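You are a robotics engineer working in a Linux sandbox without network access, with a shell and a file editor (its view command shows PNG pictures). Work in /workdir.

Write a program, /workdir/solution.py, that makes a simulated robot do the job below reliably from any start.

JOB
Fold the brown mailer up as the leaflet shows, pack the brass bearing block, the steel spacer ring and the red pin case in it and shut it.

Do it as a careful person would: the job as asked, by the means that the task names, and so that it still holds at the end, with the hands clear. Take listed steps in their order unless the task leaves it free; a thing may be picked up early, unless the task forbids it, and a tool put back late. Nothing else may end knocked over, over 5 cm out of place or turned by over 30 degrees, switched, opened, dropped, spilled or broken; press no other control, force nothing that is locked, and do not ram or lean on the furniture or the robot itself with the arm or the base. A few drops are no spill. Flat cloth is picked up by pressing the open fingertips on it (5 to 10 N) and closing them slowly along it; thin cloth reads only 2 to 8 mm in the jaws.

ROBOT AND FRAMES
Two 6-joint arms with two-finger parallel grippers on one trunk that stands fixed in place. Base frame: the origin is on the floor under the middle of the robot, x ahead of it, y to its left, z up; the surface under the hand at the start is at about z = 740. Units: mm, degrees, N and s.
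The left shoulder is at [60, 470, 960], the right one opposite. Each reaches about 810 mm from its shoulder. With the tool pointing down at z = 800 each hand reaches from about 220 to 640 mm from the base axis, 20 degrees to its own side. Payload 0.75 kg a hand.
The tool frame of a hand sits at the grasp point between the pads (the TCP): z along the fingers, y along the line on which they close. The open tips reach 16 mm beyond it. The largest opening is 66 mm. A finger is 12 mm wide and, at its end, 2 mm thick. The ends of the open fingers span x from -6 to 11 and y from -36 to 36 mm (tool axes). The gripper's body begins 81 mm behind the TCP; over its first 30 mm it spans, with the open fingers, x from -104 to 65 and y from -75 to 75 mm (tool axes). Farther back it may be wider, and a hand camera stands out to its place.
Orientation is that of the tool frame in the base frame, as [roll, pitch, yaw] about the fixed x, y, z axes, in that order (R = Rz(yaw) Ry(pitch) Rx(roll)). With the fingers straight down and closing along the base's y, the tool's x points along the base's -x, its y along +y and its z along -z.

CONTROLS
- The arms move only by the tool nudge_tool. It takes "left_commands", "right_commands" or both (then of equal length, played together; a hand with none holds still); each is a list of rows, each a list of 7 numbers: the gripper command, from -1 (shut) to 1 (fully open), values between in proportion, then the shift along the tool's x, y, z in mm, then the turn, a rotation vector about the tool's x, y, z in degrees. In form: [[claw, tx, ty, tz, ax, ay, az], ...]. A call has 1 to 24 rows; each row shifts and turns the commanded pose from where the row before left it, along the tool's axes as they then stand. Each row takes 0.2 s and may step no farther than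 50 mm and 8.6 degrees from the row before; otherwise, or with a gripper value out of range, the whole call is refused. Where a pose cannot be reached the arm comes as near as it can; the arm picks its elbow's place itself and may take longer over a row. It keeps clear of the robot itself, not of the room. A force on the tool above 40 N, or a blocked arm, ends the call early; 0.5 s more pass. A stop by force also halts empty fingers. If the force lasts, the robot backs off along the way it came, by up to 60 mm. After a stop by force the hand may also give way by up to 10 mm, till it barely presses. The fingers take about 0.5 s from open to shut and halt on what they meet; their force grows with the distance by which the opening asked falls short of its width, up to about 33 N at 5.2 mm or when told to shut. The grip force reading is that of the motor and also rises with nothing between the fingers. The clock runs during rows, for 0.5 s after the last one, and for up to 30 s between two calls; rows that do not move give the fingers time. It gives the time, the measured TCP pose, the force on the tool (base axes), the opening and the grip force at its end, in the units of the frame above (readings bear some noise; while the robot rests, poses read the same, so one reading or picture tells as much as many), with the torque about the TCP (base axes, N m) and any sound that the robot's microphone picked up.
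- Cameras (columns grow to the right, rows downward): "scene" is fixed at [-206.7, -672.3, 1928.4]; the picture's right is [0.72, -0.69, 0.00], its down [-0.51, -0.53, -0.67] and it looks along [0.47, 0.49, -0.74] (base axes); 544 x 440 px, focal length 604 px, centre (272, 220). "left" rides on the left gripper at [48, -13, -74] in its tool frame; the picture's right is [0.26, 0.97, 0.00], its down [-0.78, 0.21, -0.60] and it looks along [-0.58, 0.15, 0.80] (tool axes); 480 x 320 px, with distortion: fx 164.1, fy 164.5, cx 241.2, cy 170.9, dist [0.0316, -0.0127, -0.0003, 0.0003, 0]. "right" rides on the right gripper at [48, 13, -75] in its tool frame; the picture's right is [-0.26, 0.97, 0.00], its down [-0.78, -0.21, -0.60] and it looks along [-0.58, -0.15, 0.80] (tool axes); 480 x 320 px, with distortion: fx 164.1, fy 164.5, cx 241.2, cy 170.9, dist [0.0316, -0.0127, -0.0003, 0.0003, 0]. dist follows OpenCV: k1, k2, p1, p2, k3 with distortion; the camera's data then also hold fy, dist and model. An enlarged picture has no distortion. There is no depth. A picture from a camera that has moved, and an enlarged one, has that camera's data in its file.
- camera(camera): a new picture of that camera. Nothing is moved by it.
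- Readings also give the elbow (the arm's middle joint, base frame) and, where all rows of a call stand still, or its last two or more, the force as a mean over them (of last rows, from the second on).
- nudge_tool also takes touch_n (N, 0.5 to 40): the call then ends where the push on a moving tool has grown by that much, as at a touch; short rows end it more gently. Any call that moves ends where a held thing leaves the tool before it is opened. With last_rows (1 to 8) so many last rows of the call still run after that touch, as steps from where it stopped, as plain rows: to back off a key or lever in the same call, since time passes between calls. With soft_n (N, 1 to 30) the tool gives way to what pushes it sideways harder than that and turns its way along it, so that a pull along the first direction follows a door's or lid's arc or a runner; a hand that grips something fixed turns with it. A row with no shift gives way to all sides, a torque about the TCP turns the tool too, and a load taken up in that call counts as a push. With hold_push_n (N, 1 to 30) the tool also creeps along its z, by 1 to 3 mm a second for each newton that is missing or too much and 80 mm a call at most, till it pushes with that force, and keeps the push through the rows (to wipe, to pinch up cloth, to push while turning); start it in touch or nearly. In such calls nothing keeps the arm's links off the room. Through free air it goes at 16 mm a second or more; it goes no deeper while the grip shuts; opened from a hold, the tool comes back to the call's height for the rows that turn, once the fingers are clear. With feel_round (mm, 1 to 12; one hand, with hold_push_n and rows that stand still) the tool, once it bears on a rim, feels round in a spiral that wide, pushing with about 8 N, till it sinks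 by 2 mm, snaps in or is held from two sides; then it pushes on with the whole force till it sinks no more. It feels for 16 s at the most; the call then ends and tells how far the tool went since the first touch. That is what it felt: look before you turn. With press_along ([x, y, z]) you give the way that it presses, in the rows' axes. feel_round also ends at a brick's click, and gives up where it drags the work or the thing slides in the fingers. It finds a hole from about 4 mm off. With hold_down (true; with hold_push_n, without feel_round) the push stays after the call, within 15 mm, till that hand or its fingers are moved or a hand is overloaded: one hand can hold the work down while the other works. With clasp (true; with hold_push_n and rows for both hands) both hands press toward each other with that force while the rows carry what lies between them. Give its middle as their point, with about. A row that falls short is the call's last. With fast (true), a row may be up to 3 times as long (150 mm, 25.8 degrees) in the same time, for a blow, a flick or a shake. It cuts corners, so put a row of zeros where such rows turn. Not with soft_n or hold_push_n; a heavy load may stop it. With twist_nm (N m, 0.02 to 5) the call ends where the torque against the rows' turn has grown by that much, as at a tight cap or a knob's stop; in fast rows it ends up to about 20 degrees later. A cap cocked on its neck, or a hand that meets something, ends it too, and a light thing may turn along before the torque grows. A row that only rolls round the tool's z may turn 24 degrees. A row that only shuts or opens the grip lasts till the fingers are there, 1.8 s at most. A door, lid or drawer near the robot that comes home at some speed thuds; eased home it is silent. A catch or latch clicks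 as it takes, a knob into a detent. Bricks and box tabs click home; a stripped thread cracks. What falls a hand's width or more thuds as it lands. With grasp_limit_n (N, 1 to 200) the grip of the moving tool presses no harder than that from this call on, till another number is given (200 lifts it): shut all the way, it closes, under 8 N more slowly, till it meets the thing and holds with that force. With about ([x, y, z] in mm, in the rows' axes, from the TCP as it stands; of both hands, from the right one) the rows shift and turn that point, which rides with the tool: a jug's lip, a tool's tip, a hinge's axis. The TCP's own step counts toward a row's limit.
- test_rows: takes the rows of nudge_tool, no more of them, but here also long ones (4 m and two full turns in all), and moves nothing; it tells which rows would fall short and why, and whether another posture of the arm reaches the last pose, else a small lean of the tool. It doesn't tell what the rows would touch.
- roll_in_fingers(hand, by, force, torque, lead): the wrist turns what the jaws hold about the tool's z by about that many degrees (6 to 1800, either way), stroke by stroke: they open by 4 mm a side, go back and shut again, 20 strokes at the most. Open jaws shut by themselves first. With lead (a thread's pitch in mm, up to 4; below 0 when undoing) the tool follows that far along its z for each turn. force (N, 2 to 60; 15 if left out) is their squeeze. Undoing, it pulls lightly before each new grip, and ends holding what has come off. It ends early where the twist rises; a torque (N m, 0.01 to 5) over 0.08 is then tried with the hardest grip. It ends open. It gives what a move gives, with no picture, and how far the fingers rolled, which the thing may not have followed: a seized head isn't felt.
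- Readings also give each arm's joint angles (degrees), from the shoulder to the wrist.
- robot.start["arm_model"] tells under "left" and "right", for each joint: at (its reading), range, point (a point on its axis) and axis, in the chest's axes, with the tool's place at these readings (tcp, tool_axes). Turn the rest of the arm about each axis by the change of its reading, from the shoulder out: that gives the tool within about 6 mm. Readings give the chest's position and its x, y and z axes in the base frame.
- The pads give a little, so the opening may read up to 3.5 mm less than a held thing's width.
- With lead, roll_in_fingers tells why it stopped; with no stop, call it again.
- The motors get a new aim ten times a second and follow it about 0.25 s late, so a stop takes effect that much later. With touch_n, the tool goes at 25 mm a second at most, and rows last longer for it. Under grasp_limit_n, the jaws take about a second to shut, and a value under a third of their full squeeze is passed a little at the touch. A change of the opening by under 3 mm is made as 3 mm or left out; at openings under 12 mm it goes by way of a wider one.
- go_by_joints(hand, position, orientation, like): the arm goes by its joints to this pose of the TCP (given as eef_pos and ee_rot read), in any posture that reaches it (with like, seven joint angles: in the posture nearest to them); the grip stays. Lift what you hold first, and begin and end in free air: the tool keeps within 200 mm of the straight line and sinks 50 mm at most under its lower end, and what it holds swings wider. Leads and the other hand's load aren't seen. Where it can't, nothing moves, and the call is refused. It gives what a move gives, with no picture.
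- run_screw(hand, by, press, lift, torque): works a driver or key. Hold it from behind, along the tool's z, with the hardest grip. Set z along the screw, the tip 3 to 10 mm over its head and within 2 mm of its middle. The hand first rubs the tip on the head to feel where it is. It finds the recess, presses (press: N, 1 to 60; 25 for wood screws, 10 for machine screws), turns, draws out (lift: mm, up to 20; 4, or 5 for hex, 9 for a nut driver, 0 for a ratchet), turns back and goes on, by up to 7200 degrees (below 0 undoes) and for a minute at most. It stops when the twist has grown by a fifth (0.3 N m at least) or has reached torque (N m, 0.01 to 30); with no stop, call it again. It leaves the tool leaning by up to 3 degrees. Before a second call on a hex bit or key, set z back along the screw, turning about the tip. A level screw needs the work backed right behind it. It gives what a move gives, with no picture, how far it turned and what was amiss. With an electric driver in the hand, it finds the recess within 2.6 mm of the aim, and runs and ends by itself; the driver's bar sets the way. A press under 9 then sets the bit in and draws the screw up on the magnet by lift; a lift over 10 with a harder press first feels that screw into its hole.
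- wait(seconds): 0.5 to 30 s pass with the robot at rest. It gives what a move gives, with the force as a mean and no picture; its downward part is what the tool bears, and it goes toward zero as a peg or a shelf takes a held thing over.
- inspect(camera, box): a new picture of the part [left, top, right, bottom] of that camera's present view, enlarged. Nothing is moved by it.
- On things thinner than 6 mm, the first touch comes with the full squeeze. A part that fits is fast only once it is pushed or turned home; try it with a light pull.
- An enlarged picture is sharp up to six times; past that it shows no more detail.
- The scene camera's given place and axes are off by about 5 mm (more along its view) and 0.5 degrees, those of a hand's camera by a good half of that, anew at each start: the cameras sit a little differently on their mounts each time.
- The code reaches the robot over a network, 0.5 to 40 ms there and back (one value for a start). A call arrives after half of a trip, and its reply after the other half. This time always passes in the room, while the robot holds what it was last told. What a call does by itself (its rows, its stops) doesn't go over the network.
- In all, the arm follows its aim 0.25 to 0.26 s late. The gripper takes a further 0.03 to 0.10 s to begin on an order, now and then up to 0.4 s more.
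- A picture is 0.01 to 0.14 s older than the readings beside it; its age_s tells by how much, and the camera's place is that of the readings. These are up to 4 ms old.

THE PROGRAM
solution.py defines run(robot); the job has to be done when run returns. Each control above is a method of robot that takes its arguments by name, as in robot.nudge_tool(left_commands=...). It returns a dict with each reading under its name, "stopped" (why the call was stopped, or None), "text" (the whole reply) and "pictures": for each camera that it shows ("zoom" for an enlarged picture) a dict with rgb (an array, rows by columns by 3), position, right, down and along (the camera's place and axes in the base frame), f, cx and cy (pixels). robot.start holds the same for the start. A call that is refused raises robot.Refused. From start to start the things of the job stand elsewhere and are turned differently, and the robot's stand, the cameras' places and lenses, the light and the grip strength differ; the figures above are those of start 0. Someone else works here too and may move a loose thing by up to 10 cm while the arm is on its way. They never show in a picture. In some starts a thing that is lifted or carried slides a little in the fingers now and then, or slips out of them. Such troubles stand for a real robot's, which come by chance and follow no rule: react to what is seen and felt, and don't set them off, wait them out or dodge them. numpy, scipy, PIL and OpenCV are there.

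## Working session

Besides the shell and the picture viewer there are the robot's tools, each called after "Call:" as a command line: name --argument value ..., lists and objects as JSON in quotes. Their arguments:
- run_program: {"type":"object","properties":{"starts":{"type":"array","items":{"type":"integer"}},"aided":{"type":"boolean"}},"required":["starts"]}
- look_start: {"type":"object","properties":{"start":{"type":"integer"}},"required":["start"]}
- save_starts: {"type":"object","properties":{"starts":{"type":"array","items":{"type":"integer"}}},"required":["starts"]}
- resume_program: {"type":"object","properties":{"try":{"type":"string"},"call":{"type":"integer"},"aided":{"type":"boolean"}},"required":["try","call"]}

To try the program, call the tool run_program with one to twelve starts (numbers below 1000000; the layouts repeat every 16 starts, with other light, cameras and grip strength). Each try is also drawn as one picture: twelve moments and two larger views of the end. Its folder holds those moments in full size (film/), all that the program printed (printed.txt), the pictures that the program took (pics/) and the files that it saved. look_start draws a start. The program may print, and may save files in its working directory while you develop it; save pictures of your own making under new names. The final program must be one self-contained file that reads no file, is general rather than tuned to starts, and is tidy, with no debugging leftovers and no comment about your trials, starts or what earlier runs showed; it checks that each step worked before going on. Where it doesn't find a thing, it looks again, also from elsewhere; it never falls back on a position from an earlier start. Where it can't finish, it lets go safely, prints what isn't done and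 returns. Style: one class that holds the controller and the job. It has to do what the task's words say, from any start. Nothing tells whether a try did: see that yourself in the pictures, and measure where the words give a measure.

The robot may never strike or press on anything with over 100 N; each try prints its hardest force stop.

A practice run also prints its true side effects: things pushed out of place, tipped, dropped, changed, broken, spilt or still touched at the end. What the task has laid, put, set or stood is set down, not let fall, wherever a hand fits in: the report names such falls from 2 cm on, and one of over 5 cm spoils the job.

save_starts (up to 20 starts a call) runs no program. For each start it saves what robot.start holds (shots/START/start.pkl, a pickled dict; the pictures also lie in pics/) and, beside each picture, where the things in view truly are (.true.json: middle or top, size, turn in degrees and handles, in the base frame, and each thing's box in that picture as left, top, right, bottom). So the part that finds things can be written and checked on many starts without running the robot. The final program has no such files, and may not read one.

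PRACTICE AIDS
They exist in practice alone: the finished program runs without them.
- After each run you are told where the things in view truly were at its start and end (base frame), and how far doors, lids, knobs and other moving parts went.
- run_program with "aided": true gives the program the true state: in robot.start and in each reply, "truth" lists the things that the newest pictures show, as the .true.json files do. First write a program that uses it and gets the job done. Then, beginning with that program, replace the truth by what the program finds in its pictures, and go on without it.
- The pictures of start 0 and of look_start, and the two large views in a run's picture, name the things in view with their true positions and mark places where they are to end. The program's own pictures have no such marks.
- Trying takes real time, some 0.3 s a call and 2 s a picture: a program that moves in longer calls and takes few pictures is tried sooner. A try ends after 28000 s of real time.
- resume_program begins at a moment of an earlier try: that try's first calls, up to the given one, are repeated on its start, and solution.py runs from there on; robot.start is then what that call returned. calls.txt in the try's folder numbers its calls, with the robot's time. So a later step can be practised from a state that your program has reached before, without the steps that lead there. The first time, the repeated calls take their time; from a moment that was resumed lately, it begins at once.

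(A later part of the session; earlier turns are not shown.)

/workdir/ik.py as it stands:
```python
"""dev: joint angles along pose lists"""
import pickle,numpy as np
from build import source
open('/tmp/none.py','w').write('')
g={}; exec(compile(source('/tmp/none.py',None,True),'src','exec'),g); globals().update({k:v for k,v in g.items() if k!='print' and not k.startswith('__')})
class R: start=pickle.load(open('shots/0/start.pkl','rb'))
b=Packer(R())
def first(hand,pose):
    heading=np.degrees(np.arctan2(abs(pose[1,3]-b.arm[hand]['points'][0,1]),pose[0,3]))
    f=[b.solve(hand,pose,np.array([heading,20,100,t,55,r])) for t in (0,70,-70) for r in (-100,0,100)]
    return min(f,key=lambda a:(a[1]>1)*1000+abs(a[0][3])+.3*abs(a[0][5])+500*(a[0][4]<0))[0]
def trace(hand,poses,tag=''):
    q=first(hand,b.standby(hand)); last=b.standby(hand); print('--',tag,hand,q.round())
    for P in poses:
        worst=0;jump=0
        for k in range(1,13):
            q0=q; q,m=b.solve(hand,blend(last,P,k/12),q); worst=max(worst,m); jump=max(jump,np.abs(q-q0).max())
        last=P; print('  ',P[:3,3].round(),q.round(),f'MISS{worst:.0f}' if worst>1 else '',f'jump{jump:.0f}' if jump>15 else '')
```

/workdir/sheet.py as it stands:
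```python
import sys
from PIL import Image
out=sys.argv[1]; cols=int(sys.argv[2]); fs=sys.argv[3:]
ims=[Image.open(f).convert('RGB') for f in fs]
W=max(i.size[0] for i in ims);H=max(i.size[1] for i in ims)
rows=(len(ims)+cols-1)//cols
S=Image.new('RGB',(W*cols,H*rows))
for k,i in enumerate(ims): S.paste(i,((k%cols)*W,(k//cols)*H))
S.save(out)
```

```bash
cd /workdir && ls runs/057_start5/pics | grep png | sed -n '52,70p' | tr '\n' ' '; echo; ls runs/057_start9/pics | grep png | sed -n '52,72p' | tr '\n' ' '; sed -n 226,236p runs/057_start5/calls.txt | tr '\n' ';'
```

```text
254_zoom.png 255_left.png 258_scene.png 261_scene.png 267_zoom.png 268_left.png 269_right.png 272_zoom.png 273_zoom.png 274_left.png 275_right.png 280_zoom.png 281_left.png 282_right.png 283_scene.png 284_zoom.png 291_zoom.png 292_left.png 293_right.png 
260_left.png 262_zoom.png 263_left.png 265_scene.png 268_scene.png 274_zoom.png 275_left.png 276_right.png 279_zoom.png 280_zoom.png 281_left.png 282_right.png 287_zoom.png 288_left.png 289_right.png 290_scene.png 291_zoom.png 298_zoom.png 299_left.png 300_right.png 303_zoom.png 226 331.4 s wait;227 331.4 s camera;228 334.0 s nudge_tool;229 336.5 s nudge_tool;230 338.4 s nudge_tool;231 342.3 s nudge_tool;232 343.0 s nudge_tool;233 343.0 s inspect;234 343.1 s camera;235 343.1 s camera;236 345.3 s go_by_joints;
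```

```bash
cd /workdir && python3 sheet.py pics/a.png 3 runs/057_start5/pics/{254_zoom,261_scene,269_right}.png runs/057_start9/pics/{262_zoom,276_right,282_right}.png
```

```text
(no output)
```

View /workdir/pics/a.png

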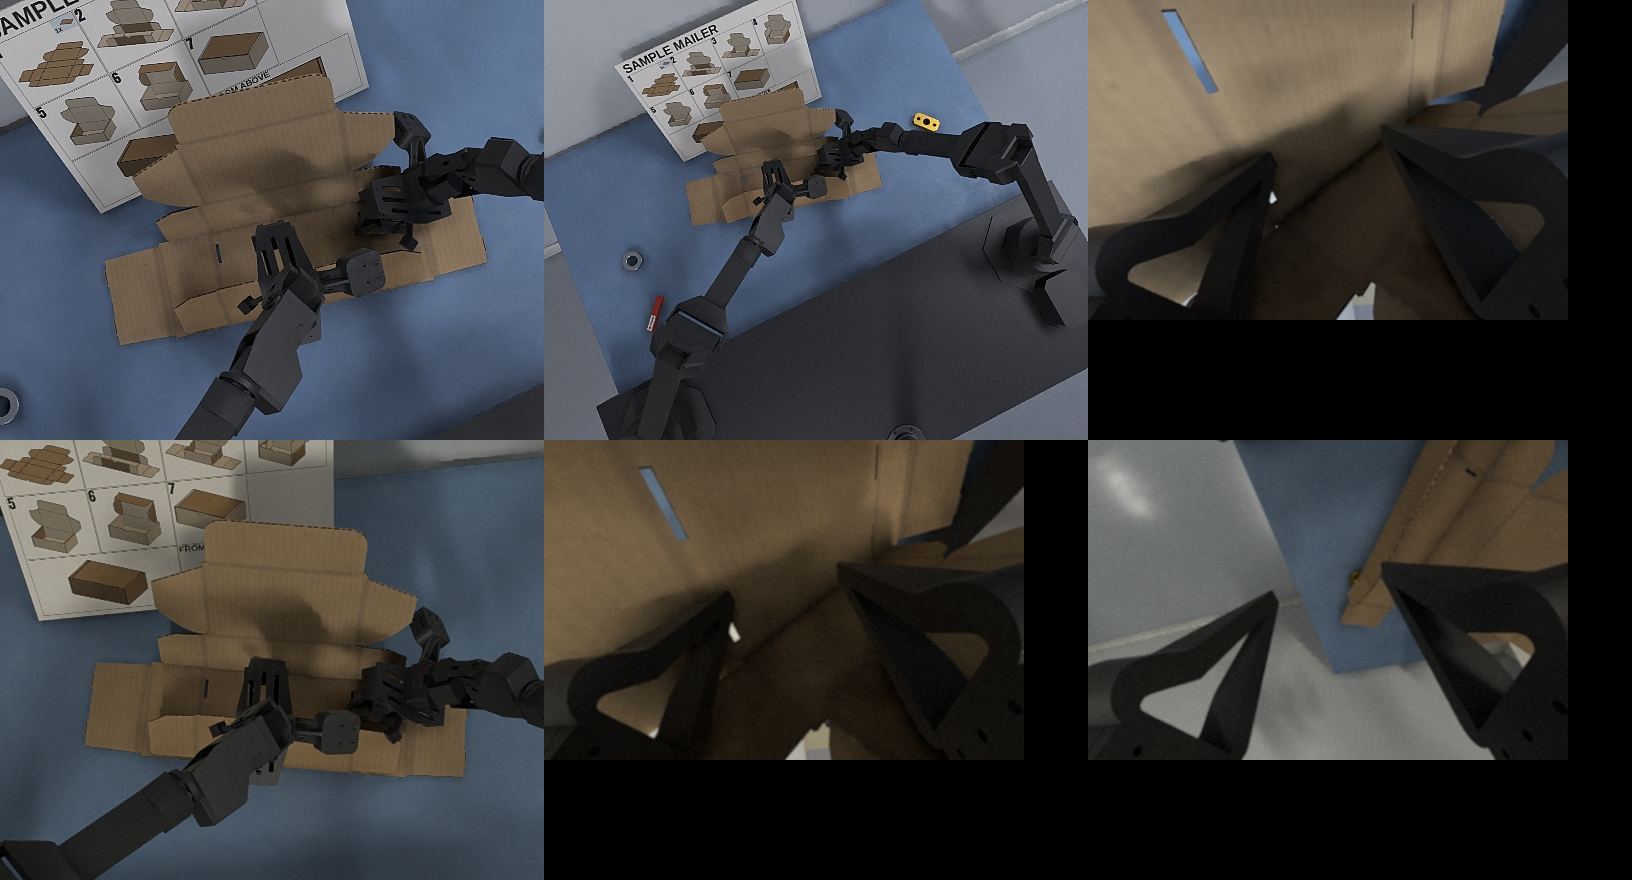

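```bash
cd /workdir && for s in 1 2 7 15 11; do echo "== $s"; awk '/MARK 14 /,/MARK 15 /' runs/057_start$s/log.txt | cut -c1-170 ; done; awk '/MARK 15 /,/MARK 16 /' runs/057_start13/log.txt | cut -c1-170
```

```text
== 1
MARK 14 553 t 824.1
560 pinch     l[72 71 276] e[1.2 -1.3 33.3] f[-11  5  1] g1 box(1,-1,-1) 
STOPPED stopped in row 6 (left hand): the held thing left the tool; the commanded pose is now the measured one
563 bent      l[34 69 209] e[1.6 -2.7 16.4] f[-8 4 4] g0 box(3,-2,-2) lid-3 tk1 lw-2
573 fit 0.02 x 467(-2) y -1(+2) yaw -1(+0) lid -3(-1) tk 8(+7~2)
Could not bend the tuck: the tuck panel stands at 8 degrees
TROUBLE 15 @ ['bend_tuck:1292', 'require:747']
574 all       l[-19 280 202] e[1.9 -0.1 1.9] f[2 0 -3] g66 r[-16 -281 197] e[-1.9 -1.2 -3.2] f[0 1 1] g66 box(2,-2,-0) F89 B89 lfe90 lbe90 lw5 lO90 lT83 lI96 rfe90 rbe90 
584 fit 0.03 x 467(-2) y -1(+2) yaw -0(+1) F 92(+3) B 88(-1) lid 0(+2) tk 1(+0) lw 6(+1)
591 pinch     l[73 71 244] e[-0.1 -1.5 0.9] f[-11  4  2] g2 box(2,-2,-1) lid-1
594 bent      l[32 69 194] e[-2.9 -2.8 1.6] f[-9 4 4] g2 box(11,-3,-2) lid4 tk102
603 fit 0.00 x 476(-2) y -2(+2) yaw -2(+0) lid 5(+4) tk 49(+1~10)
MARK 15 604 t 888.1
== 2
MARK 14 542 t 838.5
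549 pinch     l[71 70 275] e[3.4 -2.2 32. ] f[-8 3 3] g2 box(-4,-2,-0) 
STOPPED stopped in row 11 (left hand): the held thing left the tool; the commanded pose is now the measured one
552 bent      l[35 71 208] e[3.8 -1.3 16.3] f[-9 5 4] g0 box(-3,-4,-1) 
562 fit 0.04 x 469(+3) y -0(+3) yaw -1(+0) lid 3(+2) tk 2(+2)
Could not bend the tuck: the tuck panel stands at 2 degrees
TROUBLE 15 @ ['bend_tuck:1292', 'require:747']
563 all       l[-18 281 203] e[3.9 -0.2 3.2] f[6 -1 -2] g66 r[-16 -279 196] e[0.1 -0.2 -3.6] f[-1 0 1] g66 box(-3,-3,-0) F89 B89 lfe90 lbe90 lw9 lO90 lT82 lI97 rfe90 rbe9
573 fit 0.04 x 469(+3) y -0(+3) yaw -1(+0) F 93(+3) B 88(-1) lid 3(+2) lw 10(+1)
580 pinch     l[66 70 245] e[0.6 -2.1 1.6] f[-10  5  3] g2 box(-3,-3,-0) 
583 bent      l[27 69 191] e[-3.2 -2.6 0.2] f[-10  5  6] g2 box(3,-3,-2) lid4 tk103 lw4
592 fit 0.00 x 475(+4) y -1(+2) yaw -2(+1) lid 4(+3) tk 50(+1~10)
MARK 15 593 t 903.7
== 7
MARK 14 540 t 802.1
547 pinch     l[74 69 277] e[3.7 -3.3 34. ] f[-12  5  3] g2 box(3,-1,-1) 
STOPPED stopped in row 11 (left hand): the held thing left the tool; the commanded pose is now the measured one
550 bent      l[35 70 209] e[2.8 -1.8 17.2] f[-7 3 4] g0 box(4,-2,-1) tk0
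560 fit 0.16 x 469(-4) y -2(+1) yaw -0(+1) lid 3(+2) tk 50(+50~10)
MARK 15 561 t 831.4
== 15
MARK 14 536 t 811.5
543 pinch     l[71 69 276] e[3. -3. 33.6] f[-12  5  2] g1 box(3,-1,0) 
STOPPED stopped in row 11 (left hand): the held thing left the tool; the commanded pose is now the measured one
546 bent      l[33 70 206] e[2.3 -1.8 14.8] f[-7 4 3] g0 box(4,-0,-1) tk-0 lw-1
556 fit 0.14 x 466(-3) y 4(+1) yaw -2(-1) lid -1(+1) tk 29(+29~7)
Could not bend the tuck: the tuck panel stands at 29 degrees
TROUBLE 15 @ ['bend_tuck:1292', 'require:747']
557 all       l[-23 278 202] e[0.8 -0.5 1.7] f[-1 0 -3] g66 r[-10 -282 196] e[-0.9 -0.3 -4.3] f[0 1 0] g66 box(3,-1,1) F90 B89 lfe90 lbe90 lw6 lO90 lT83 lI97 rfe90 rbe90 
567 fit 0.10 x 466(-3) y 4(+1) yaw -2(-1) F 92(+2) B 88(-1) lid 0(+1) tk 18(+18~6) lw 7(+1)
574 pinch     l[62 69 241] e[1. -3.3 -0.8] f[-9 4 2] g2 box(7,-1,-1) lid2 tk12
576 bent      l[31 68 193] e[-3.8 -3.6 0.7] f[-12  4  4] g2 box(10,-1,-1) lid4 tk102 lw3
585 fit 0.09 x 472(-4) y 4(+1) yaw -3(-0) lid 4(+3) tk 50(+2~10)
MARK 15 586 t 874.7
== 11
MARK 14 548 t 827.1
554 pinch     l[68 69 245] e[0.1 -3.  2. ] f[-8 4 2] g2 box(-6,2,1) lid-1
557 bent      l[27 68 192] e[-3.9 -4.  0.6] f[-11  4  4] g2 box(-1,3,-1) lid2 tk104 lw1
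566 fit 0.00 x 457(+1) y 5(-2) yaw -1(-1) lid 4(+2) tk 50(-1)
MARK 15 567 t 856.4
MARK 15 574 t 858.6
580 pinch     l[75 136 193] e[10.1 -6.9 32.1] f[-11  6  0] g0 box(-3,1,0) lid-2 lw5
583 bent      l[36 77 196] e[7.5 -4.3 32.8] f[-6 9 0] g0 box(-3,1,0) 
592 fit 0.16 x 471(+2) y -2(-1) yaw -0(-0) lid -0(+1) lw 7(+1)
Could not bend the left wing: the left wing panel stands at 7 degrees
TROUBLE 16 @ ['bend_wing:1312', 'require:747']
593 all       l[-16 277 223] e[7.3 -3. 22.5] f[-7 1 -1] g66 r[-21 -282 194] e[-1. -2.1 -5.9] f[0 0 -1] g66 box(-3,1,0) F89 B89 lfe90 lbe90 lw5 lO90 lT83 lI97 rfe90 rbe90 
603 fit 0.16 x 471(+2) y -2(-1) yaw -0(-0) F 92(+3) B 88(-2) lid 1(+2) tk 50(+51~8) lw 7(+1)
609 pinch     l[75 137 194] e[7.7 -6.9 32.7] f[-11  5  0] g0 box(-2,1,0) 
612 bent      l[36 76 196] e[7.4 -5.6 33.5] f[-8 11 -1] g0 box(-2,1,0) 
621 fit 0.16 x 472(+3) y -2(-1) yaw -0(-0) lid 1(+2) lw 7(+2)
Could not bend the left wing: the left wing panel stands at 7 degrees
TROUBLE 16 @ ['bend_wing:1312', 'require:747']
622 all       l[-15 276 222] e[8.6 -3.8 22.3] f[-6 0 -1] g66 r[-20 -281 195] e[-0.4 -1. -5.2] f[0 -1 0] g66 box(-3,1,0) F89 B89 lfe90 lbe90 lw5 lO90 lT83 lI97 rfe90 rbe90
632 fit 0.16 x 471(+2) y -2(-1) yaw -0(-0) F 92(+3) B 84(-5~2) lid -2(-0~5) tk 50(+51~8) lw 5(-0~7)
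638 pinch     l[86 135 188] e[5.3 -8.4 27.3] f[0 1 3] g0 box(-2,1,0) 
641 bent      l[47 76 198] e[5.7 -5.2 32.7] f[-11 11 -2] g0 box(-2,1,0) 
650 fit 0.14 x 471(+2) y -2(-1) yaw -0(-0) lid -4(-3~3) lw 36(+31~3)
MARK 16 651 t 941.0
```

```bash
cd /workdir && for s in 1 13; do echo "== $s"; awk '/MARK 9 /,/MARK 14 /' runs/057_start$s/log.txt | cut -c1-170 ; done; for s in 2 7 15 11 8; do grep -B2 -A2 STOPPED runs/057_start$s/log.txt | head -5 | cut -c1-150; done
```

```text
== 1
MARK 9 378 t 588.1
386 clamp     l[-66 51 54] e[-1.4 -0.8 -1.7] f[-2 1 15] g2 box(0,-1,-1) F90
391 fit 0.00 x 448(-2) y 1(+2) yaw -0(+1)
393 tipped    l[-53 50 75] e[0.3 -0.6 -0.1] f[-8 6 2] g2 r[-12 -267  57] e[-0.7 -1.3 0.4] f[1 -1 2] g66 box(4,-1,0) tilt9 
396 lowered   l[-62 51 54] e[1.4 0.2 -1.5] f[5 -3 14] g2 r[-13 -225  30] e[1.1 -2.1 -0.6] f[-6 -4 3] g66 box(6,1,0) rO4 rT2
397 scoop     r[-12 -207  31] e[1.5 -2.1 -0.3] f[-5 -3 4] g66 box(6,1,0) rO6 rT4 rI3
398 up        r[-12 -72 144] e[2. -3.1 -0.3] f[-6 -7 1] g66 box(7,1,1) lI99 rfe90 rbe90 rO90 rT9 rI8
402 fit 0.10 x 452(-3) y 4(+2) yaw 1(+0) rO 47(+1) rT 3(+1)
405 flat      r[-2 -112  75] e[5.1 -3.2 5.2] f[-7 -8 4] g66 box(2,-2,-0) B87 rT59 rI12
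   NOTE 406 left hand out of reach, approached as far as the arm can row 1 (row 1: the arm can't take that pose from this posture; short by 0.0 mm and 4.0 degrees)
413 fit 0.00 x 452(-2) y 7(+2) yaw 2(+1) B 87(-0) F 83(-7)
421 closed    r[-6 -92 74] e[2.5 1.8 6.2] f[-6 -10  3] g32 box(2,-0,-1) lT83 rT75 rI8
423 half      r[-3 -93 61] e[6.2 3.2 12.4] f[-4 -12 10] g29 box(2,-0,-1) rT100 rI22
STOPPED stopped in row 5 (right hand): the held thing left the tool; the commanded pose is now the measured one
426 rolled    r[-9 -98 42] e[1.5 7.9 12.7] f[-7 -9 1] g28 box(3,-1,-1) rT98 rI60
428 squeezed  r[-6 -97 45] e[3.7 11. 17.6] f[-7 -10  5] g21 box(5,2,-1) rT87 rI78
430 back      r[-4 -101  42] e[5.7 3.3 15.2] f[6 7 -2] g9 box(6,3,0) rT69 rI111
   NOTE 431 heard click, click
432 sheared   r[-6 -104  41] e[4.2 9.4 13.9] f[-5 -9 8] g15 box(5,4,-1) rT80 rI100
446 fit 0.01 x 466(-2) y -1(+2) yaw 1(+1) F 82(-8) B 89(-1) rO 90(+0)
MARK 10 447 t 679.4
453 seat      l[-6 100 77] e[3.9 0.1 1.4] f[2 -1 5] g0 r[-12 -97 75] e[-1.7 3. -1.4] f[2 4 17] g0 box(2,-2,-1) B89 lid-0 lI96 rT90 rI90
460 fit 0.02 x 466(-2) y -1(+2) yaw 1(+1) F 88(-2) B 89(-0) lid 0(+0)
MARK 11 461 t 695.8
474 down      l[7 433  7] e[1.1 -1.1 1.8] f[-6 0 4] g66 box(2,-2,-1) 
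483 over      l[-22  8 99] e[-0.4 1.3 -2.2] f[7 -12 -5] g50 box(2,-2,-1) 
485 set       l[-18  1 19] e[3.8 -6.2 12.1] f[-1 3 2] g50 box(2,-2,-1) 
MARK 12 494 t 742.4
505 down      l[-143 435  5] e[0.6 -0.5 0.1] f[-1 1 4] g66 box(1,-1,-1) 
512 over      l[5 54 101] e[0.1 -0. -0.1] f[2 -2 3] g17 box(1,-1,-1) 
514 set       l[11 48 21] e[6.1 -5.5 13.8] f[-1 2 4] g17 box(1,-1,-1) 
   MOVED 515 red p [482.0, 44.0, 765.0] [482.0, 44.0, 752.0] -180.0 0
MARK 13 523 t 778.1
534 down      r[ 3 -432  6] e[2.5 0.8 1.3] f[-3 0 3] g66 box(1,-1,-1) 
542 over      r[6 -46 100] e[0.7 -0.5 -0.6] f[12 13 -6] g34 box(1,-1,-1) 
544 set       r[4 -47  8] e[-1.4 -2.3 1.4] f[-4 -5 6] g34 box(1,-1,-1) 
MARK 14 553 t 824.1
== 13
MARK 9 370 t 581.5
378 clamp     l[-66 52 54] e[-1.6 -0.1 -1.3] f[5 -4 12] g2 box(-1,3,0) F90 lid0
383 fit 0.00 x 451(+2) y 2(-1) yaw -0(-0)
385 tipped    l[-57 50 75] e[-0.7 0.5 -0.7] f[-7 6 2] g2 r[-16 -266  55] e[-1.7 0.7 -1.9] f[1 -1 4] g66 box(-0,3,1) tilt9 
388 lowered   l[-65 49 54] e[1.3 0. -1.2] f[4 -3 13] g2 r[-13 -223  30] e[1.2 -0.1 -0.7] f[-5 -2 3] g66 box(1,3,1) rO4 rT2
389 scoop     r[-12 -207  30] e[1.6 -2.3 -1.2] f[-6 -3 4] g66 box(2,4,1) rO6 rT4 rI3
390 up        r[-10 -71 145] e[4. -2.1 -0. ] f[-8 -8 2] g66 box(2,4,2) F88 rfe90 rbe90 rO90 rT11 rI9
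394 fit 0.05 x 455(+2) y 4(-2) yaw 1(-1) rO 47(+1) rT 2(+1)
397 flat      r[ 0 -115  73] e[7. -5.4 3. ] f[-7 -9 4] g66 box(-2,2,1) rT64 rI11
   NOTE 398 left hand out of reach, approached as far as the arm can row 1 (row 1: the arm can't take that pose from this posture; short by 0.0 mm and 3.0 degrees)
405 fit 0.02 x 455(+2) y 8(-1) yaw 1(+0) B 87(-1) F 81(-8)
413 closed    r[-4 -94 74] e[4.2 -0.  5.6] f[-9 -13  6] g33 box(-2,1,-0) lT82 lI98 rT80 rI8
415 half      r[-1 -94 63] e[8.6 1.5 14.2] f[-7 -14 11] g29 box(-2,1,1) rT100 rI20
STOPPED stopped in row 5 (right hand): the held thing left the tool; the commanded pose is now the measured one
418 rolled    r[-11 -100  36] e[0.2 6.2 6.8] f[0 1 0] g28 box(-2,-0,-0) rI61
420 squeezed  r[-3 -101  45] e[7.4 7.5 17.8] f[-4 -4 7] g11 box(4,6,1) tilt2 rT72 rI108
422 back      r[-5 -102  39] e[4.8 2.3 11.8] f[8 9 -5] g9 box(2,4,1) 
   NOTE 423 heard click, click
424 sheared   r[-7 -104  37] e[3.1 9.3 10.1] f[-8 -12  8] g16 box(2,6,-0) rT80 rI100
438 fit 0.05 x 470(+3) y -2(-1) yaw 1(+0) F 92(+2) B 88(-1) rO 90(+0)
MARK 10 439 t 675.5
445 seat      l[-7 101 76] e[3. 1. 0.3] f[3 -1 5] g0 r[-13 -97 76] e[-2.8 2.9 -0.1] f[3 3 17] g0 box(-2,1,-0) rT89 rI90
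452 fit 0.04 x 469(+2) y -3(-1) yaw 1(+0) F 92(+2) B 88(-1) lid 2(+2)
MARK 11 453 t 692.9
   MOVED 459 steel [470.0, 437.0, 748.0] [439.0, 394.0, 748.0] -10.0 0
473 down      l[-23 391  6] e[1.3 -0.  1.4] f[1 0 4] g66 box(-2,1,-0) 
481 over      l[-21  6 101] e[1.4 -0.6 -0.1] f[-9 15 -1] g49 box(-2,1,-0) 
483 set       l[-16  2 18] e[5.6 -4.7 11.3] f[0 1 3] g49 box(-2,1,-0) 
MARK 12 492 t 744.1
503 down      l[-135 436  8] e[1.2 -1.8 2.8] f[-2 1 3] g66 box(-2,1,-0) 
510 over      l[5 54 100] e[-0.2 0.2 -0.9] f[11 -14 -4] g16 box(-2,1,-0) 
512 set       l[10 57 17] e[5.1 2.7 9.8] f[0 1 2] g16 box(-2,1,-0) 
MARK 13 521 t 780.8
534 down      r[-8 -433  6] e[-1.7 -0.7 1.4] f[2 1 4] g66 box(-2,1,-0) 
543 over      r[3 -45 102] e[-1.8 0.1 0.6] f[8 9 -6] g34 box(-2,1,-0) 
545 set       r[5 -47  9] e[0. -1.8 2.4] f[0 1 4] g34 box(-2,1,-0) 
MARK 14 554 t 828.5
395 fit 0.03 x 453(+3) y 9(+2) yaw 1(+0) B 86(-1) F 76(-13)
403 closed    r[-5 -93 72] e[3.4 1. 3.4] f[-7 -13  5] g33 box(-3,-2,-0) lid0 lT82 rT85 rI8
STOPPED stopped in row 5 (right hand): the held thing left the tool; the commanded pose is now the measured one
406 half      r[-1 -92 59] e[8.3 4. 10.5] f[8 1 2] g27 box(-2,1,-0) rT100 rI31
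408 rolled    r[-5 -96 48] e[5.9 10.5 18.6] f[-6 -6 4] g26 box(-3,-0,-0) rI56
406 closed    r[-6 -93 73] e[2.9 0.7 5. ] f[-8 -12  4] g33 box(1,0,-1) lT82 lI98 rT77 rI8
408 half      r[-2 -94 61] e[7.5 2.3 12.8] f[-10 -17 12] g30 box(2,0,-1) rT100 rI16
STOPPED stopped in row 5 (right hand): the held thing left the tool; the commanded pose is now the measured one
411 rolled    r[-8 -101  38] e[2.5 5.3 8.2] f[2 5 0] g26 box(2,-1,-1) rI61
413 squeezed  r[-5 -99 44] e[4.7 9. 16.6] f[-10 -11  6] g19 box(5,2,-1) rT78 rI91
402 closed    r[-7 -92 71] e[1.6 1.4 3.1] f[-8 -13  6] g33 box(3,-0,-0) lT84 rT82 rI8
404 half      r[-2 -93 61] e[7.5 3.1 12.2] f[-7 -15 11] g29 box(4,-0,1) rT100 rI23
STOPPED stopped in row 5 (right hand): the held thing left the tool; the commanded pose is now the measured one
407 rolled    r[-11 -99 36] e[0.3 7.7 6.4] f[4 7 1] g27 box(4,-0,1) rI61
409 squeezed  r[-5 -99 43] e[5.2 8.8 16.2] f[-8 -10  6] g10 box(10,6,1) tilt2 lI97 rT71 rI110
331 closed    l[-4 92 75] e[4.8 -1.6 6.4] f[-4 7 5] g32 box(-4,0,-1) F87 lT66 lI21
333 half      l[-3 91 61] e[6.9 -4.5 12.7] f[-6 13 11] g29 box(-3,-2,-1) lT99 lI23
STOPPED stopped in row 4 (left hand): the held thing left the tool; the commanded pose is now the measured one
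336 rolled    l[-3 94 48] e[7.4 -12.3 19.1] f[3 -4 4] g26 box(-1,-4,-2) lid4 lI56
338 squeezed  l[-4 95 49] e[6.4 -12.9 21.6] f[-6 8 6] g21 box(0,-3,-1) lI63
307 lid       r[56 -79 152] e[2.4 0.5 4. ] f[8 3 4] g2 box(-7,-7,-1) lid5 lbe90 lI33
309 closed    l[-4 91 73] e[4.2 -2.6 5.2] f[-8 13 7] g34 box(-7,-7,-1) F86 lT59
STOPPED stopped in row 5 (left hand): the held thing left the tool; the commanded pose is now the measured one
312 half      l[1 90 60] e[10.3 -5.4 11.6] f[9 -2 2] g27 box(-4,-11,-0) B90 lT98
314 rolled    l[-8 94 47] e[2.8 -12.5 17.6] f[-5 7 4] g27 box(-5,-10,-1) lI58
```

```bash
cd /workdir && awk '/MARK 9 /,/Could not/' runs/057_start10/log.txt | cut -c1-170; awk '/MARK 9 /,/Could not/' runs/057_start8/log.txt | cut -c1-170 | head -22;  awk '/MARK 17 /,/MARK 19/' runs/057_start11/log.txt | cut -c1-170; ls runs/057_start7/*.pkl; cat an12.py | head -40
```

```text
MARK 9 393 t 610.5
401 clamp     l[-66 53 55] e[-1.1 0.8 -0.4] f[-1 2 13] g3 box(2,4,0) F90
406 fit 0.00 x 450(-2) y 0(-4) yaw -0(-0)
408 tipped    l[-56 52 76] e[-1.5 0.5 0.2] f[-10  8  1] g2 r[-15 -265  53] e[-2.9 -0.6 -3.2] f[-4 -1 3] g66 box(2,4,0) tilt9 
411 lowered   l[-63 52 56] e[2. 1.1 0.7] f[2 0 15] g2 r[-12 -226  31] e[2. -3. -0.3] f[-4 -3 2] g66 box(5,6,1) rO3 rT3 rI2
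412 scoop     r[-13 -207  31] e[0.9 -1.8 -0.4] f[-6 -4 4] g66 box(5,6,1) rT6 rI6
413 up        r[-14 -70 145] e[0.2 -0.8 0.9] f[-6 -5 2] g66 box(6,6,1) 
417 fit 0.01 x 453(-3) y 2(-4) yaw 1(-0) rO 14(+14~3) rT 3(-25~5)
Could not fold the right side wall: the right outer panel stands at 14 degrees
MARK 9 335 t 544.4
343 clamp     l[-65 54 54] e[-0.4 2. -1.9] f[0 -1 13] g2 box(-3,-2,-1) F90 lid1
348 fit 0.06 x 451(+4) y 1(+3) yaw -0(+1)
350 tipped    l[-54 52 75] e[1.4 1.6 -0.3] f[-9 7 2] g2 r[-8 -265  64] e[5.2 0.5 7.2] f[2 -1 4] g66 box(-2,-3,0) tilt10 
353 lowered   l[-65 54 54] e[1.7 3.1 -1.8] f[3 -1 16] g2 r[-6 -222  38] e[8.3 1. 6.8] f[-6 -3 4] g66 box(-2,-1,0) rO4 rT2 rI2
354 scoop     r[-6 -204  39] e[7.9 0.6 7.6] f[-6 -4 5] g66 box(-2,-1,0) rO7 rT4 rI4
355 up        r[-3 -72 156] e[10.9 -2.3 11.4] f[-7 -6 2] g66 box(-1,-1,1) lI99 rfe90 rO90 rT8 rI7
359 fit 0.10 x 454(+4) y 5(+5) yaw 0(-1) rO 47(-44) rT 1(-0)
362 flat      r[ 7 -109  85] e[13.9 -0.2 15.7] f[-6 -7 5] g66 box(-4,-5,1) B88 rbe90 rT45 rI13
369 fit 0.08 x 454(+4) y 6(+4) yaw 1(-0) B 87(-1) F 95(+5)
377 closed    r[4 -90 85] e[12.2 4. 17. ] f[-7 -9 4] g32 box(-4,-2,-1) lT82 rT59 rI9
379 half      r[7 -89 81] e[16.7 7.3 32.2] f[-10 -16 18] g29 box(-3,-1,0) rT76 rI7
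381 rolled    r[8 -89 78] e[19.3 17.6 48.2] f[-7 -7 25] g28 box(-3,-1,0) rT92
383 squeezed  r[13 -96 78] e[23.1 12.1 50.6] f[-9 -11 27] g0 box(-2,1,1) rT99 rI1
385 back      r[17 -95 77] e[26.8 9.3 50.3] f[3 1 19] g0 box(-2,1,1) 
387 sheared   r[15 -95 78] e[25.4 17.7 51.2] f[-4 -8 29] g0 box(-2,1,1) rI4
389 back      r[17 -95 77] e[27.1 8.8 50. ] f[2 1 18] g0 box(-2,1,1) 
391 sheared   r[16 -95 78] e[25.6 17.5 50.8] f[-5 -8 29] g0 box(-2,1,1) 
393 back      r[18 -96 77] e[28.  8.5 50.3] f[3 2 20] g0 box(-2,1,1) 
395 sheared   r[16 -96 78] e[26. 17.3 51. ] f[-3 -8 29] g0 box(-2,1,1) 
397 back      r[17 -95 77] e[26.9 9.1 50.4] f[1 0 20] g0 box(-2,1,1) 
399 sheared   r[16 -95 78] e[25.8 18.3 51.2] f[-4 -8 29] g0 box(-2,1,1) 
MARK 17 605 t 906.0
611 wings     l[50 83 172] e[4. 5. 6.1] f[-10  6  3] g43 r[52 -85 168] e[5.8 -6.8 2.6] f[-8 -7 5] g43 box(-1,3,1) lid0 lw114 rw112
613 down      l[-9 80 128] e[2.5 2.4 4.3] f[3 1 4] g44 r[-6 -82 127] e[6. -4.4 3.2] f[3 -2 5] g41 box(-1,3,1) lid40 rw114
   MOVED 614 brass [468.0, -39.0, 751.0] [456.0, -40.0, 751.0] -1.0 0
615 down      l[-36 93 102] e[0.9 -0.2 3.9] f[9 -3 -3] g43 r[-34 -93 102] e[2.6 -0.1 4.5] f[9 4 -3] g41 box(-13,3,-0) lid62 lw89 rw89
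624 fit 0.00 x 443(-3) y 5(-2) yaw -2(-1) lid 45(+3) tk 48(-3~2) lw 87(-1~5) rw 88(-0~6)
MARK 18 625 t 938.4
635 hold      r[-64 -100  79] e[1.6 1.1 -0.4] f[6 6 6] g0 box(3,3,1) lid42
637 tuck      l[-24 13 131] e[-5.1 -2.  1.8] f[-1 0 5] g60 r[-65 -100  79] e[0.8 1.2 -0.3] f[6 6 6] g0 box(3,3,1) lid47 tk103
640 fit 0.01 x 444(-2) y 3(-4) yaw -1(+0)
642 tuck      l[-40 13 112] e[0. -2.3 9.2] f[0 -1 8] g49 r[-68 -97 78] e[0.4 0.6 -1.1] f[5 4 7] g0 box(3,4,-1) lid60
645 tuck      l[-43 10 113] e[12.5 -4.7 24.6] f[-3 7 13] g56 r[-68 -97 78] e[0.4 0.6 -1.1] f[5 4 8] g0 box(3,4,-1) F87 tk100
649 tuck      l[-40 10 106] e[23.4 -5.3 43.1] f[3 1 27] g66 r[-79 -148 120] e[-0.5 1.2 1.8] f[6 5 -6] g0 box(3,4,-1) F84 lid66 tk92
652 press     l[-40 10 105] e[23.9 -5.1 43.9] f[2 1 33] g66 box(3,4,-1) 
660 fit 0.00 x 443(-3) y 4(-2) yaw -2(-1) lid 56(+4) tk 60(+0)
Could not shut the lid: the lid panel stands at 56 degrees
TROUBLE 19 @ ['shut_lid:1374', 'require:747']
661 all       l[-5 278 201] e[-0.7 -0.2 0.6] f[0 -2 3] g66 r[19 -281 202] e[0.9 -0.2 2.3] f[3 0 -3] g66 box(3,2,1) F89 B91 lid53 tk59 lfe90 lbe90 lw88 lO90 lT89 lI90 rfe9
671 fit 0.00 x 447(+1) y 4(-2) yaw -2(-1) F 91(+2) B 92(+1) lid 53(+0) tk 60(+0)
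682 hold      r[-66 -100  79] e[0.5 1.1 0.7] f[2 2 6] g0 box(-1,2,1) 
684 tuck      l[-25 11 133] e[-5.6 -3.9 3.3] f[-2 -1 5] g60 r[-66 -100  78] e[0.4 0.9 0.3] f[1 2 8] g0 box(-1,2,0) tk105
687 fit 0.04 x 447(+1) y 3(-3) yaw -3(-1)
689 tuck      l[-43 10 109] e[-3.2 -4.9 5.6] f[0 -2 6] g46 r[-65 -99 78] e[0.1 0.9 0.2] f[1 3 8] g0 box(-1,3,1) lid63
692 tuck      l[-53 11 96] e[2.3 -3.5 7.3] f[-6 8 3] g54 r[-65 -99 78] e[0.3 0.7 -0.1] f[2 2 7] g0 box(-1,3,1) lid72 tk102
696 tuck      l[-62 14 70] e[1.7 -1.4 6.9] f[3 -1 7] g66 r[-76 -152 121] e[-1.1 -0.5 3.4] f[6 4 -6] g0 box(-1,3,1) lid84 tk95
699 press     l[-65 16 58] e[-1.7 1.4 -2.9] f[2 -1 7] g66 box(-1,3,1) lid91 tk89
707 fit 0.00 x 447(+1) y 3(-3) yaw -3(-1) lid 85(-6) tk 90(+1)
MARK 19 708 t 1037.7
runs/057_start7/fit560.pkl
runs/057_start7/fit579.pkl
runs/057_start7/fit598.pkl
runs/057_start7/fit678.pkl
runs/057_start7/marks.pkl
from ik import *
import glob,cv2,time
import builtins
np.set_printoptions(precision=2,suppress=True,linewidth=200)
out=[]
for f in sorted(glob.glob('runs/04[349]*/view*.pkl')):
    v=pickle.load(open(f,'rb'))
    if 'things' not in v: continue
    K=v['lens']; E=v['eye']; b.cast={c:np.array([4.3,4.45,4.6]) for c in b.cast}
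    for _ in range(2): w=b.develop('scene',dict(rgb=v['rgb'],f=K[0,0],fy=K[1,1],cx=K[0,2]+.5,cy=K[1,2]+.5,right=E[:3,0],down=E[:3,1],along=E[:3,2],position=E[:3,3]))
    for n in ITEMS:
        if n not in v['things']: continue
        t=v['things'][n]; t0=time.time(); sc,p=b.search_item(w,n)
        px,d=b.project(w,E,np.array(t['centre'])); vis=(px>0).all() and (px<v['rgb'].shape[1::-1]).all() and d>0
        if p is None: out.append((f,v['tag'],v['camera'],n,vis,0,np.full(3,999.))); continue
        q=b.fit_item(w,n,p); e=q-[*t['centre'][:2],t['yaw']]; e[2]=0 if n==RING else (e[2]+90)%180-90
        out.append((f,v['tag'],v['camera'],n,vis,sc,e))
builtins.print(time.time()-t0)
pickle.dump(out,open('/tmp/o.pkl','wb'))
for n in ITEMS:
    for nm,sel in (('close',lambda o:o[1]==n),('scene',lambda o:o[2]=='scene' and o[4]),('far',lambda o:o[2]!='scene' and o[1]!=n and o[4])):
        R=[o for o in out if o[3]==n and sel(o)]; ok=[o for o in R if np.abs(o[6][:2]).max()<30]
        builtins.print(n[:5],nm,len(R),len(ok),'score',np.percentile([o[5] for o in ok],[0,10,50,100]),'err',np.percentile(np.abs([o[6] for o in ok if o[5]>.45]),[50,90,100],axis=0).T.round(1).tolist())
    builtins.print('  false',[(o[0][5:],round(o[5],2)) for o in sorted([o for o in out if o[3]==n and np.abs(o[6][:2]).max()>=30],key=lambda o:-o[5])[:5]])
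    builtins.print('  low close',[(o[0][5:],round(o[5],2),o[6].round()) for o in out if o[3]==n and o[1]==n and (o[5]<.55 or np.abs(o[6]).max()>4)])
```

```bash
cd /workdir && for s in 10 8 1 2 7 11 13 15; do echo "== $s"; awk '/MARK 6 /,/MARK 10 |Could/' runs/057_start$s/log.txt | grep -E 'fe|be' | grep -v fit | sed -E 's/ [lr]\[[^]]*\] e\[[^]]*\] f\[[^]]*\] g[-0-9]*//g; s/box\([^)]*\)//; s/ +/ /g' | cut -c1-80 | tr '\n' '|'; echo; done
```

```text
== 10
251 clamp F83 B73 lfe-0 rfe-0|259 front ear rfe134|266 back ear B71 rfe79 rbe132|285 clamp rbe78|293 front ear lfe139|300 back ear lfe82 lbe131|321 clamp F92 lbe77 rfe63|333 up F90 lfe90 lbe91 lO90 lT9 lI8|340 flat lbe97 lT45 lI30|355 lid B90 lid6 lbe90 lT46 lI25|
== 8
206 clamp F84 B73 lfe-1 rfe-1|214 front ear rfe136|221 back ear B70 rfe80 rbe136|240 clamp rbe80|248 front ear lfe139|255 back ear lfe82 lbe135|274 clamp F92 lbe79|286 up F90 lfe90 lbe91 lO90 lT11 lI10|293 flat lbe96 lT43 lI35|307 lid lid5 lbe90 lI33|355 up lI99 rfe90 rO90 rT8 rI7|362 flat B88 rbe90 rT45 rI13|
== 1
237 clamp F84 B73 lfe-0 rfe-1|245 front ear rfe134|252 back ear rfe79 rbe132|273 clamp B71 rbe78|281 front ear lfe140|288 back ear lfe82 lbe133|307 clamp F91 lbe78|319 up F89 lfe90 lbe91 lO90 lT10 lI8|326 flat lbe97 lT45 lI31|340 lid B90 lid6 lbe90 lT47 lI25|398 up lI99 rfe90 rbe90 rO90 rT9 rI8|
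== 2
230 clamp F84 B72 lfe-1 rfe-1|238 front ear rfe135|245 back ear rfe79 rbe134|264 clamp rbe79|272 front ear lfe140|279 back ear lfe82 lbe126|298 clamp F91 lbe74|310 up lfe90 lbe91 lO90 lT9 lI8|317 flat B70 lbe97 lT43 lI28|331 lid B90 lid5 lbe90 lI24|381 up lI98 rfe90 rbe90 rO90 rT10 rI8|
== 7
226 clamp F84 lfe-9 rfe-9|234 front ear rfe138|241 back ear rfe81 rbe131|262 clamp B72 rbe78|270 front ear lfe139|277 back ear lfe82 lbe132|296 clamp F92 lbe78|308 up F90 lfe90 lbe91 lO90 lT8 lI7|315 flat lbe97 lT47 lI26|329 lid B90 lid7 lbe90 lw8 lT48 lI21|383 up rfe90 rO90 rT10 rI8|390 flat B87 rbe90 rT63 rI12|
== 11
228 clamp F84 lfe-1 rfe-1|236 front ear rfe139|243 back ear B72 rfe82 rbe137|262 clamp rbe81|270 front ear lfe135|277 back ear lfe79 lbe132|296 clamp F92 lbe78|308 up F89 lfe90 lbe91 lO90 lT9 lI8|315 flat lbe97 lT46 lI27|329 lid B90 lid5 lbe90 lT48 lI24|381 up rfe90 rbe90 rO90 rT8 rI7|
== 13
233 clamp F84 B72 lfe-0 rfe-1|241 front ear rfe136|248 back ear B70 rfe80 rbe138|269 clamp rbe82|277 front ear lfe135|284 back ear lfe79 lbe132|303 clamp F91 lbe78|315 up lfe90 lbe91 lO90 lT10 lI9|322 flat lbe97 lT44 lI27|336 lid B90 lid6 lbe90 lT46 lI25|390 up F88 rfe90 rbe90 rO90 rT11 rI9|
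== 15
228 clamp F84 B73 lfe-9 rfe-9|236 front ear rfe139|243 back ear rfe82 rbe134|262 clamp rbe79|270 front ear lfe137|277 back ear B71 lfe80 lbe133|296 clamp F91 lbe79|308 up lfe90 lbe91 lO90 lT10 lI8|315 flat lbe97 lT45 lI30|329 lid lid6 lbe90 lw7 lI27|379 up rfe90 rbe90 rO90 rT11 rI9|
```

```bash
cd /workdir && grep -h 'fit.*fe' runs/057_*/log.txt | sed -E 's/x [0-9-]+\([^)]*\) y [0-9-]+\([^)]*\) yaw [0-9-]+\([^)]*\)//' | cut -c1-150; awk '/MARK 7 /,/ 321 |^321/' runs/057_start10/log.txt | cut -c1-170
```

```text
264 fit 0.01  F 85(+2) B 71(-0) rfe 81(+2~9) rbe 78(+0~2)
298 fit 0.01  F 86(+2) B 71(-0) lfe 82(-0~6) lbe 81(+3~2)
276 fit 0.03  F 85(+2) B 71(-0) rfe 79(-0~6) rbe 77(-1~2)
312 fit 0.03  F 86(+3) B 71(-0) lfe 82(+0~8) lbe 81(+4~2)
432 fit 0.00  F 93(+3) B 90(-0) lid -0(-1) lw 7(-0) rfe 78(+14~8) rbe 75(-2~6) rO 13(+13)
471 fit 0.00  F 93(+3) B 90(+0) lid -1(-1) lw 7(-1) rfe 78(+14~8) rbe 75(-2~6) rT 22(-7)
253 fit 0.03  F 85(+2) B 73(+1) rfe 80(-2~9) rbe 79(-2~2)
287 fit 0.03  F 86(+2) B 72(+1) lfe 74(-5~8) lbe 79(+1~2)
260 fit 0.01  F 86(+2) B 69(-1) rfe 82(+3~6) rbe 81(-0~2)
294 fit 0.01  F 86(+2) B 70(-1) lfe 79(-1~6) lbe 79(+2~2)
253 fit 0.04  F 86(+2) B 71(-1) rfe 83(+2~7) rbe 79(+0)
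287 fit 0.04  F 85(+2) B 70(-1) lfe 82(+2~6) lbe 80(+1)
255 fit 0.03  F 85(+2) B 72(-1) rfe 80(+1~6) rbe 79(-0~2)
289 fit 0.02  F 86(+3) B 72(-1) lfe 82(-0~6) lbe 77(+3~2)
253 fit 0.03  F 85(+1) B 72(-0) rfe 82(+1~7) rbe 78(+0~2)
287 fit 0.03  F 86(+2) B 71(-0) lfe 74(-8~6) lbe 79(+1~2)
231 fit 0.03  F 85(+2) B 70(-1) rfe 84(+4~6) rbe 80(-0)
265 fit 0.03  F 86(+3) B 69(-1) lfe 74(-8~6) lbe 81(+1)
MARK 7 277 t 422.6
285 clamp     r[-74 -51 55] e[-2.7 0.6 -0.6] f[4 7 13] g2 box(3,5,1) rbe78
287 fit 0.04 x 450(-3) y 2(-3) yaw 0(-1) F 86(+2)
293 front ear l[-34 75 14] e[3.  2.8 -0.4] f[-8 6 4] g0 box(3,3,1) lfe139
300 back ear  l[36 78 23] e[-0.4 0.2 0.1] f[-9 7 4] g0 box(3,3,1) lfe82 lbe131
   NOTE 303 right hand out of reach, approached as far as the arm can row 1 (row 1: the arm can't take that pose from this posture; short by 0.0 mm and 4.0 degrees)
312 fit 0.03 x 450(-2) y 1(-4) yaw 0(-1) F 86(+3) B 71(-0) lfe 82(+0~8) lbe 81(+4~2)
MARK 8 313 t 495.1
321 clamp     r[-64 -52 53] e[0.2 0. -2.1] f[0 1 12] g2 box(4,4,1) F92 lbe77 rfe63
```

```bash
cd /workdir && grep -n -E 'camera|inspect' runs/057_start10/calls.txt | awk -F'[: ]' '$2>=270 && $2<=330' | cut -d: -f2 | tr '\n' ';'; ls runs/057_start10/pics | grep png | tail -62 | head -30 | tr '\n' ' '; cat runs/057_start10/pics/$(ls runs/057_start10/pics | grep zoom.json | tail -1) | head -c 600
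```

```text
274 421.3 s inspect;275 421.4 s camera;276 421.4 s camera;286 436.1 s inspect;287 436.2 s camera;310 493.8 s inspect;311 493.8 s camera;312 493.9 s camera;325 514.1 s inspect;326 514.1 s camera;328 515.3 s camera;312_left.png 313_right.png 323_zoom.png 324_left.png 350_zoom.png 351_left.png 352_right.png 365_zoom.png 366_left.png 368_scene.png 371_scene.png 376_zoom.png 377_left.png 380_scene.png 387_zoom.png 388_right.png 398_scene.png 400_scene.png 402_scene.png 404_scene.png 406_scene.png 408_scene.png 410_scene.png 412_scene.png 414_scene.png 416_scene.png 418_scene.png 420_scene.png 431_zoom.png 432_left.png {"position": [229.0, 115.3, 1800.3], "right": [-0.3563, -0.9344, 0.0], "down": [-0.9097, 0.3469, -0.2282], "along": [0.2132, -0.0813, -0.9736], "f": 1154.3, "cx": 240.3, "cy": 229.4, "age_s": 0.073}
```

```bash
cd /workdir && python3 sheet.py pics/a.png 3 runs/057_start10/pics/{311_zoom,323_zoom,350_zoom,313_right,324_left,352_right}.png
```

```text
(no output)
```

View /workdir/pics/a.png

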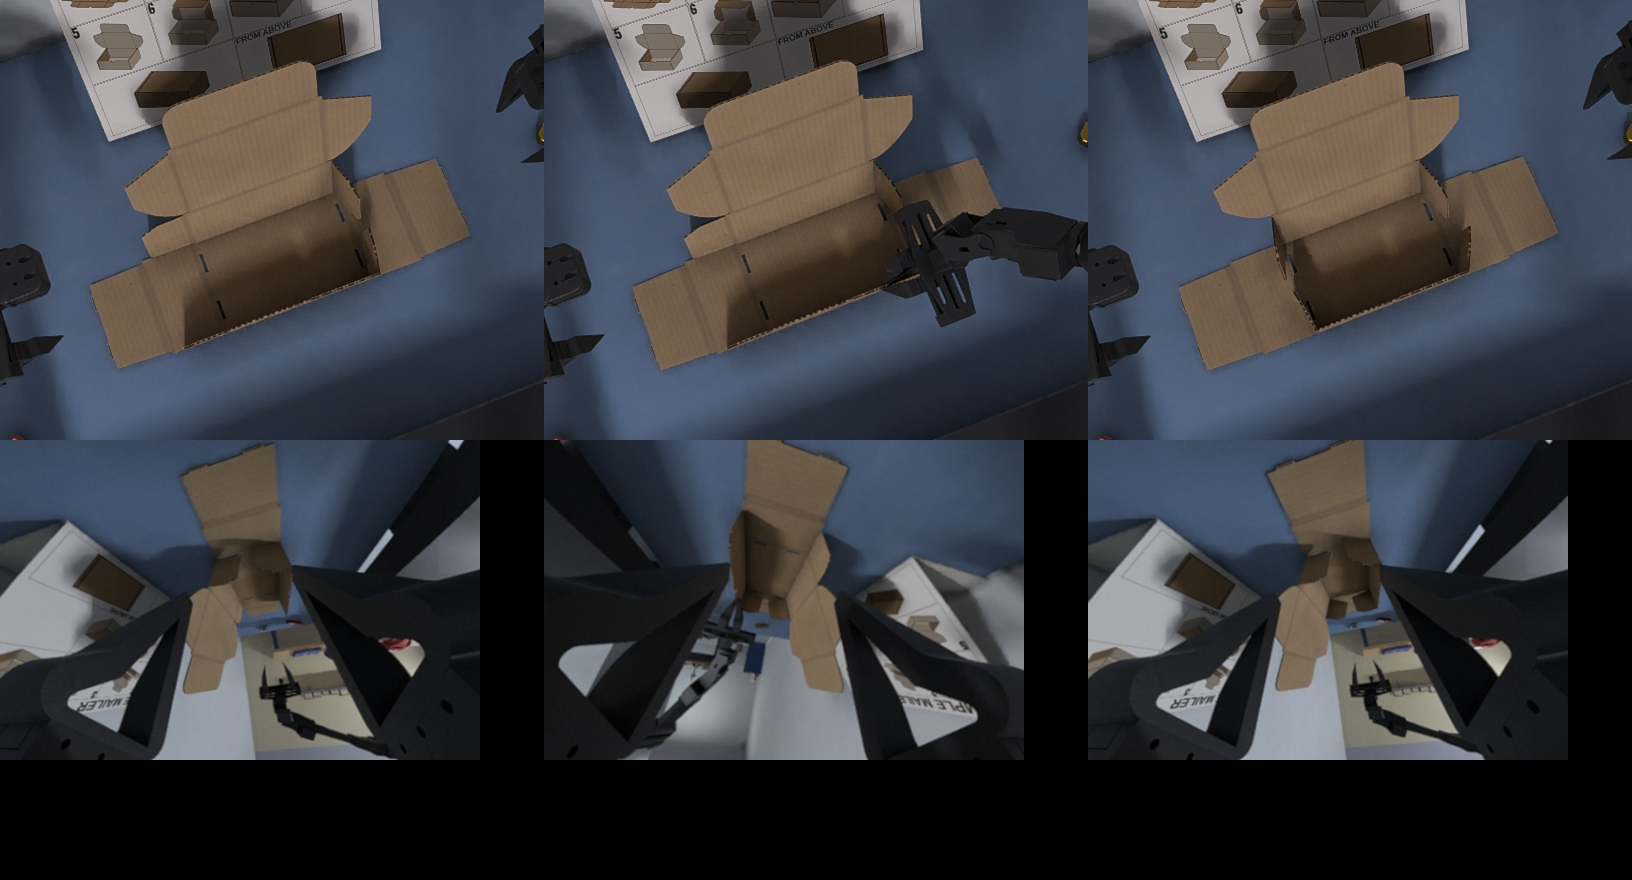

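```bash
cd /workdir && sed -n '301,309p;339,345p' runs/057_start10/calls.txt; echo; sed -n '255,262p' runs/057_start11/calls.txt; awk '/MARK 6 /,/MARK 7 /' runs/057_start11/log.txt | cut -c1-100
```

```text
301 474.6 s wait
302 477.2 s nudge_tool
303 478.9 s nudge_tool
304 481.1 s nudge_tool
305 482.8 s nudge_tool
306 485.7 s go_by_joints
307 490.7 s nudge_tool
308 493.1 s nudge_tool
309 493.8 s nudge_tool
339 534.0 s nudge_tool
340 534.0 s camera
341 535.9 s nudge_tool
342 538.1 s nudge_tool
343 539.8 s nudge_tool
344 542.8 s go_by_joints
345 544.1 s nudge_tool

255 396.5 s nudge_tool
256 401.5 s nudge_tool
257 402.4 s nudge_tool
258 404.2 s nudge_tool
259 405.7 s nudge_tool
260 407.5 s nudge_tool
261 408.2 s nudge_tool
262 409.4 s nudge_tool
MARK 6 221 t 326.8
228 clamp     l[-72 55 54] e[-1.2 2.7 -1.3] f[-3 3 14] g2 box(-1,5,0) F84 lfe-1 rfe-1
230 fit 0.03 x 450(+1) y 3(-2) yaw -0(-0) F 83(-1)
236 front ear r[-33 -75 17] e[4.1 -3.1 1.1] f[-7 -7 5] g0 box(-1,2,1) rfe139
243 back ear  r[36 -77 22] e[0.7 1. -0.2] f[-6 -4 5] g0 box(-1,2,1) B72 rfe82 rbe137
253 fit 0.03 x 450(+1) y 3(-2) yaw -0(-1) F 85(+2) B 73(+1) rfe 80(-2~9) rbe 79(-2~2)
MARK 7 254 t 395.8
```

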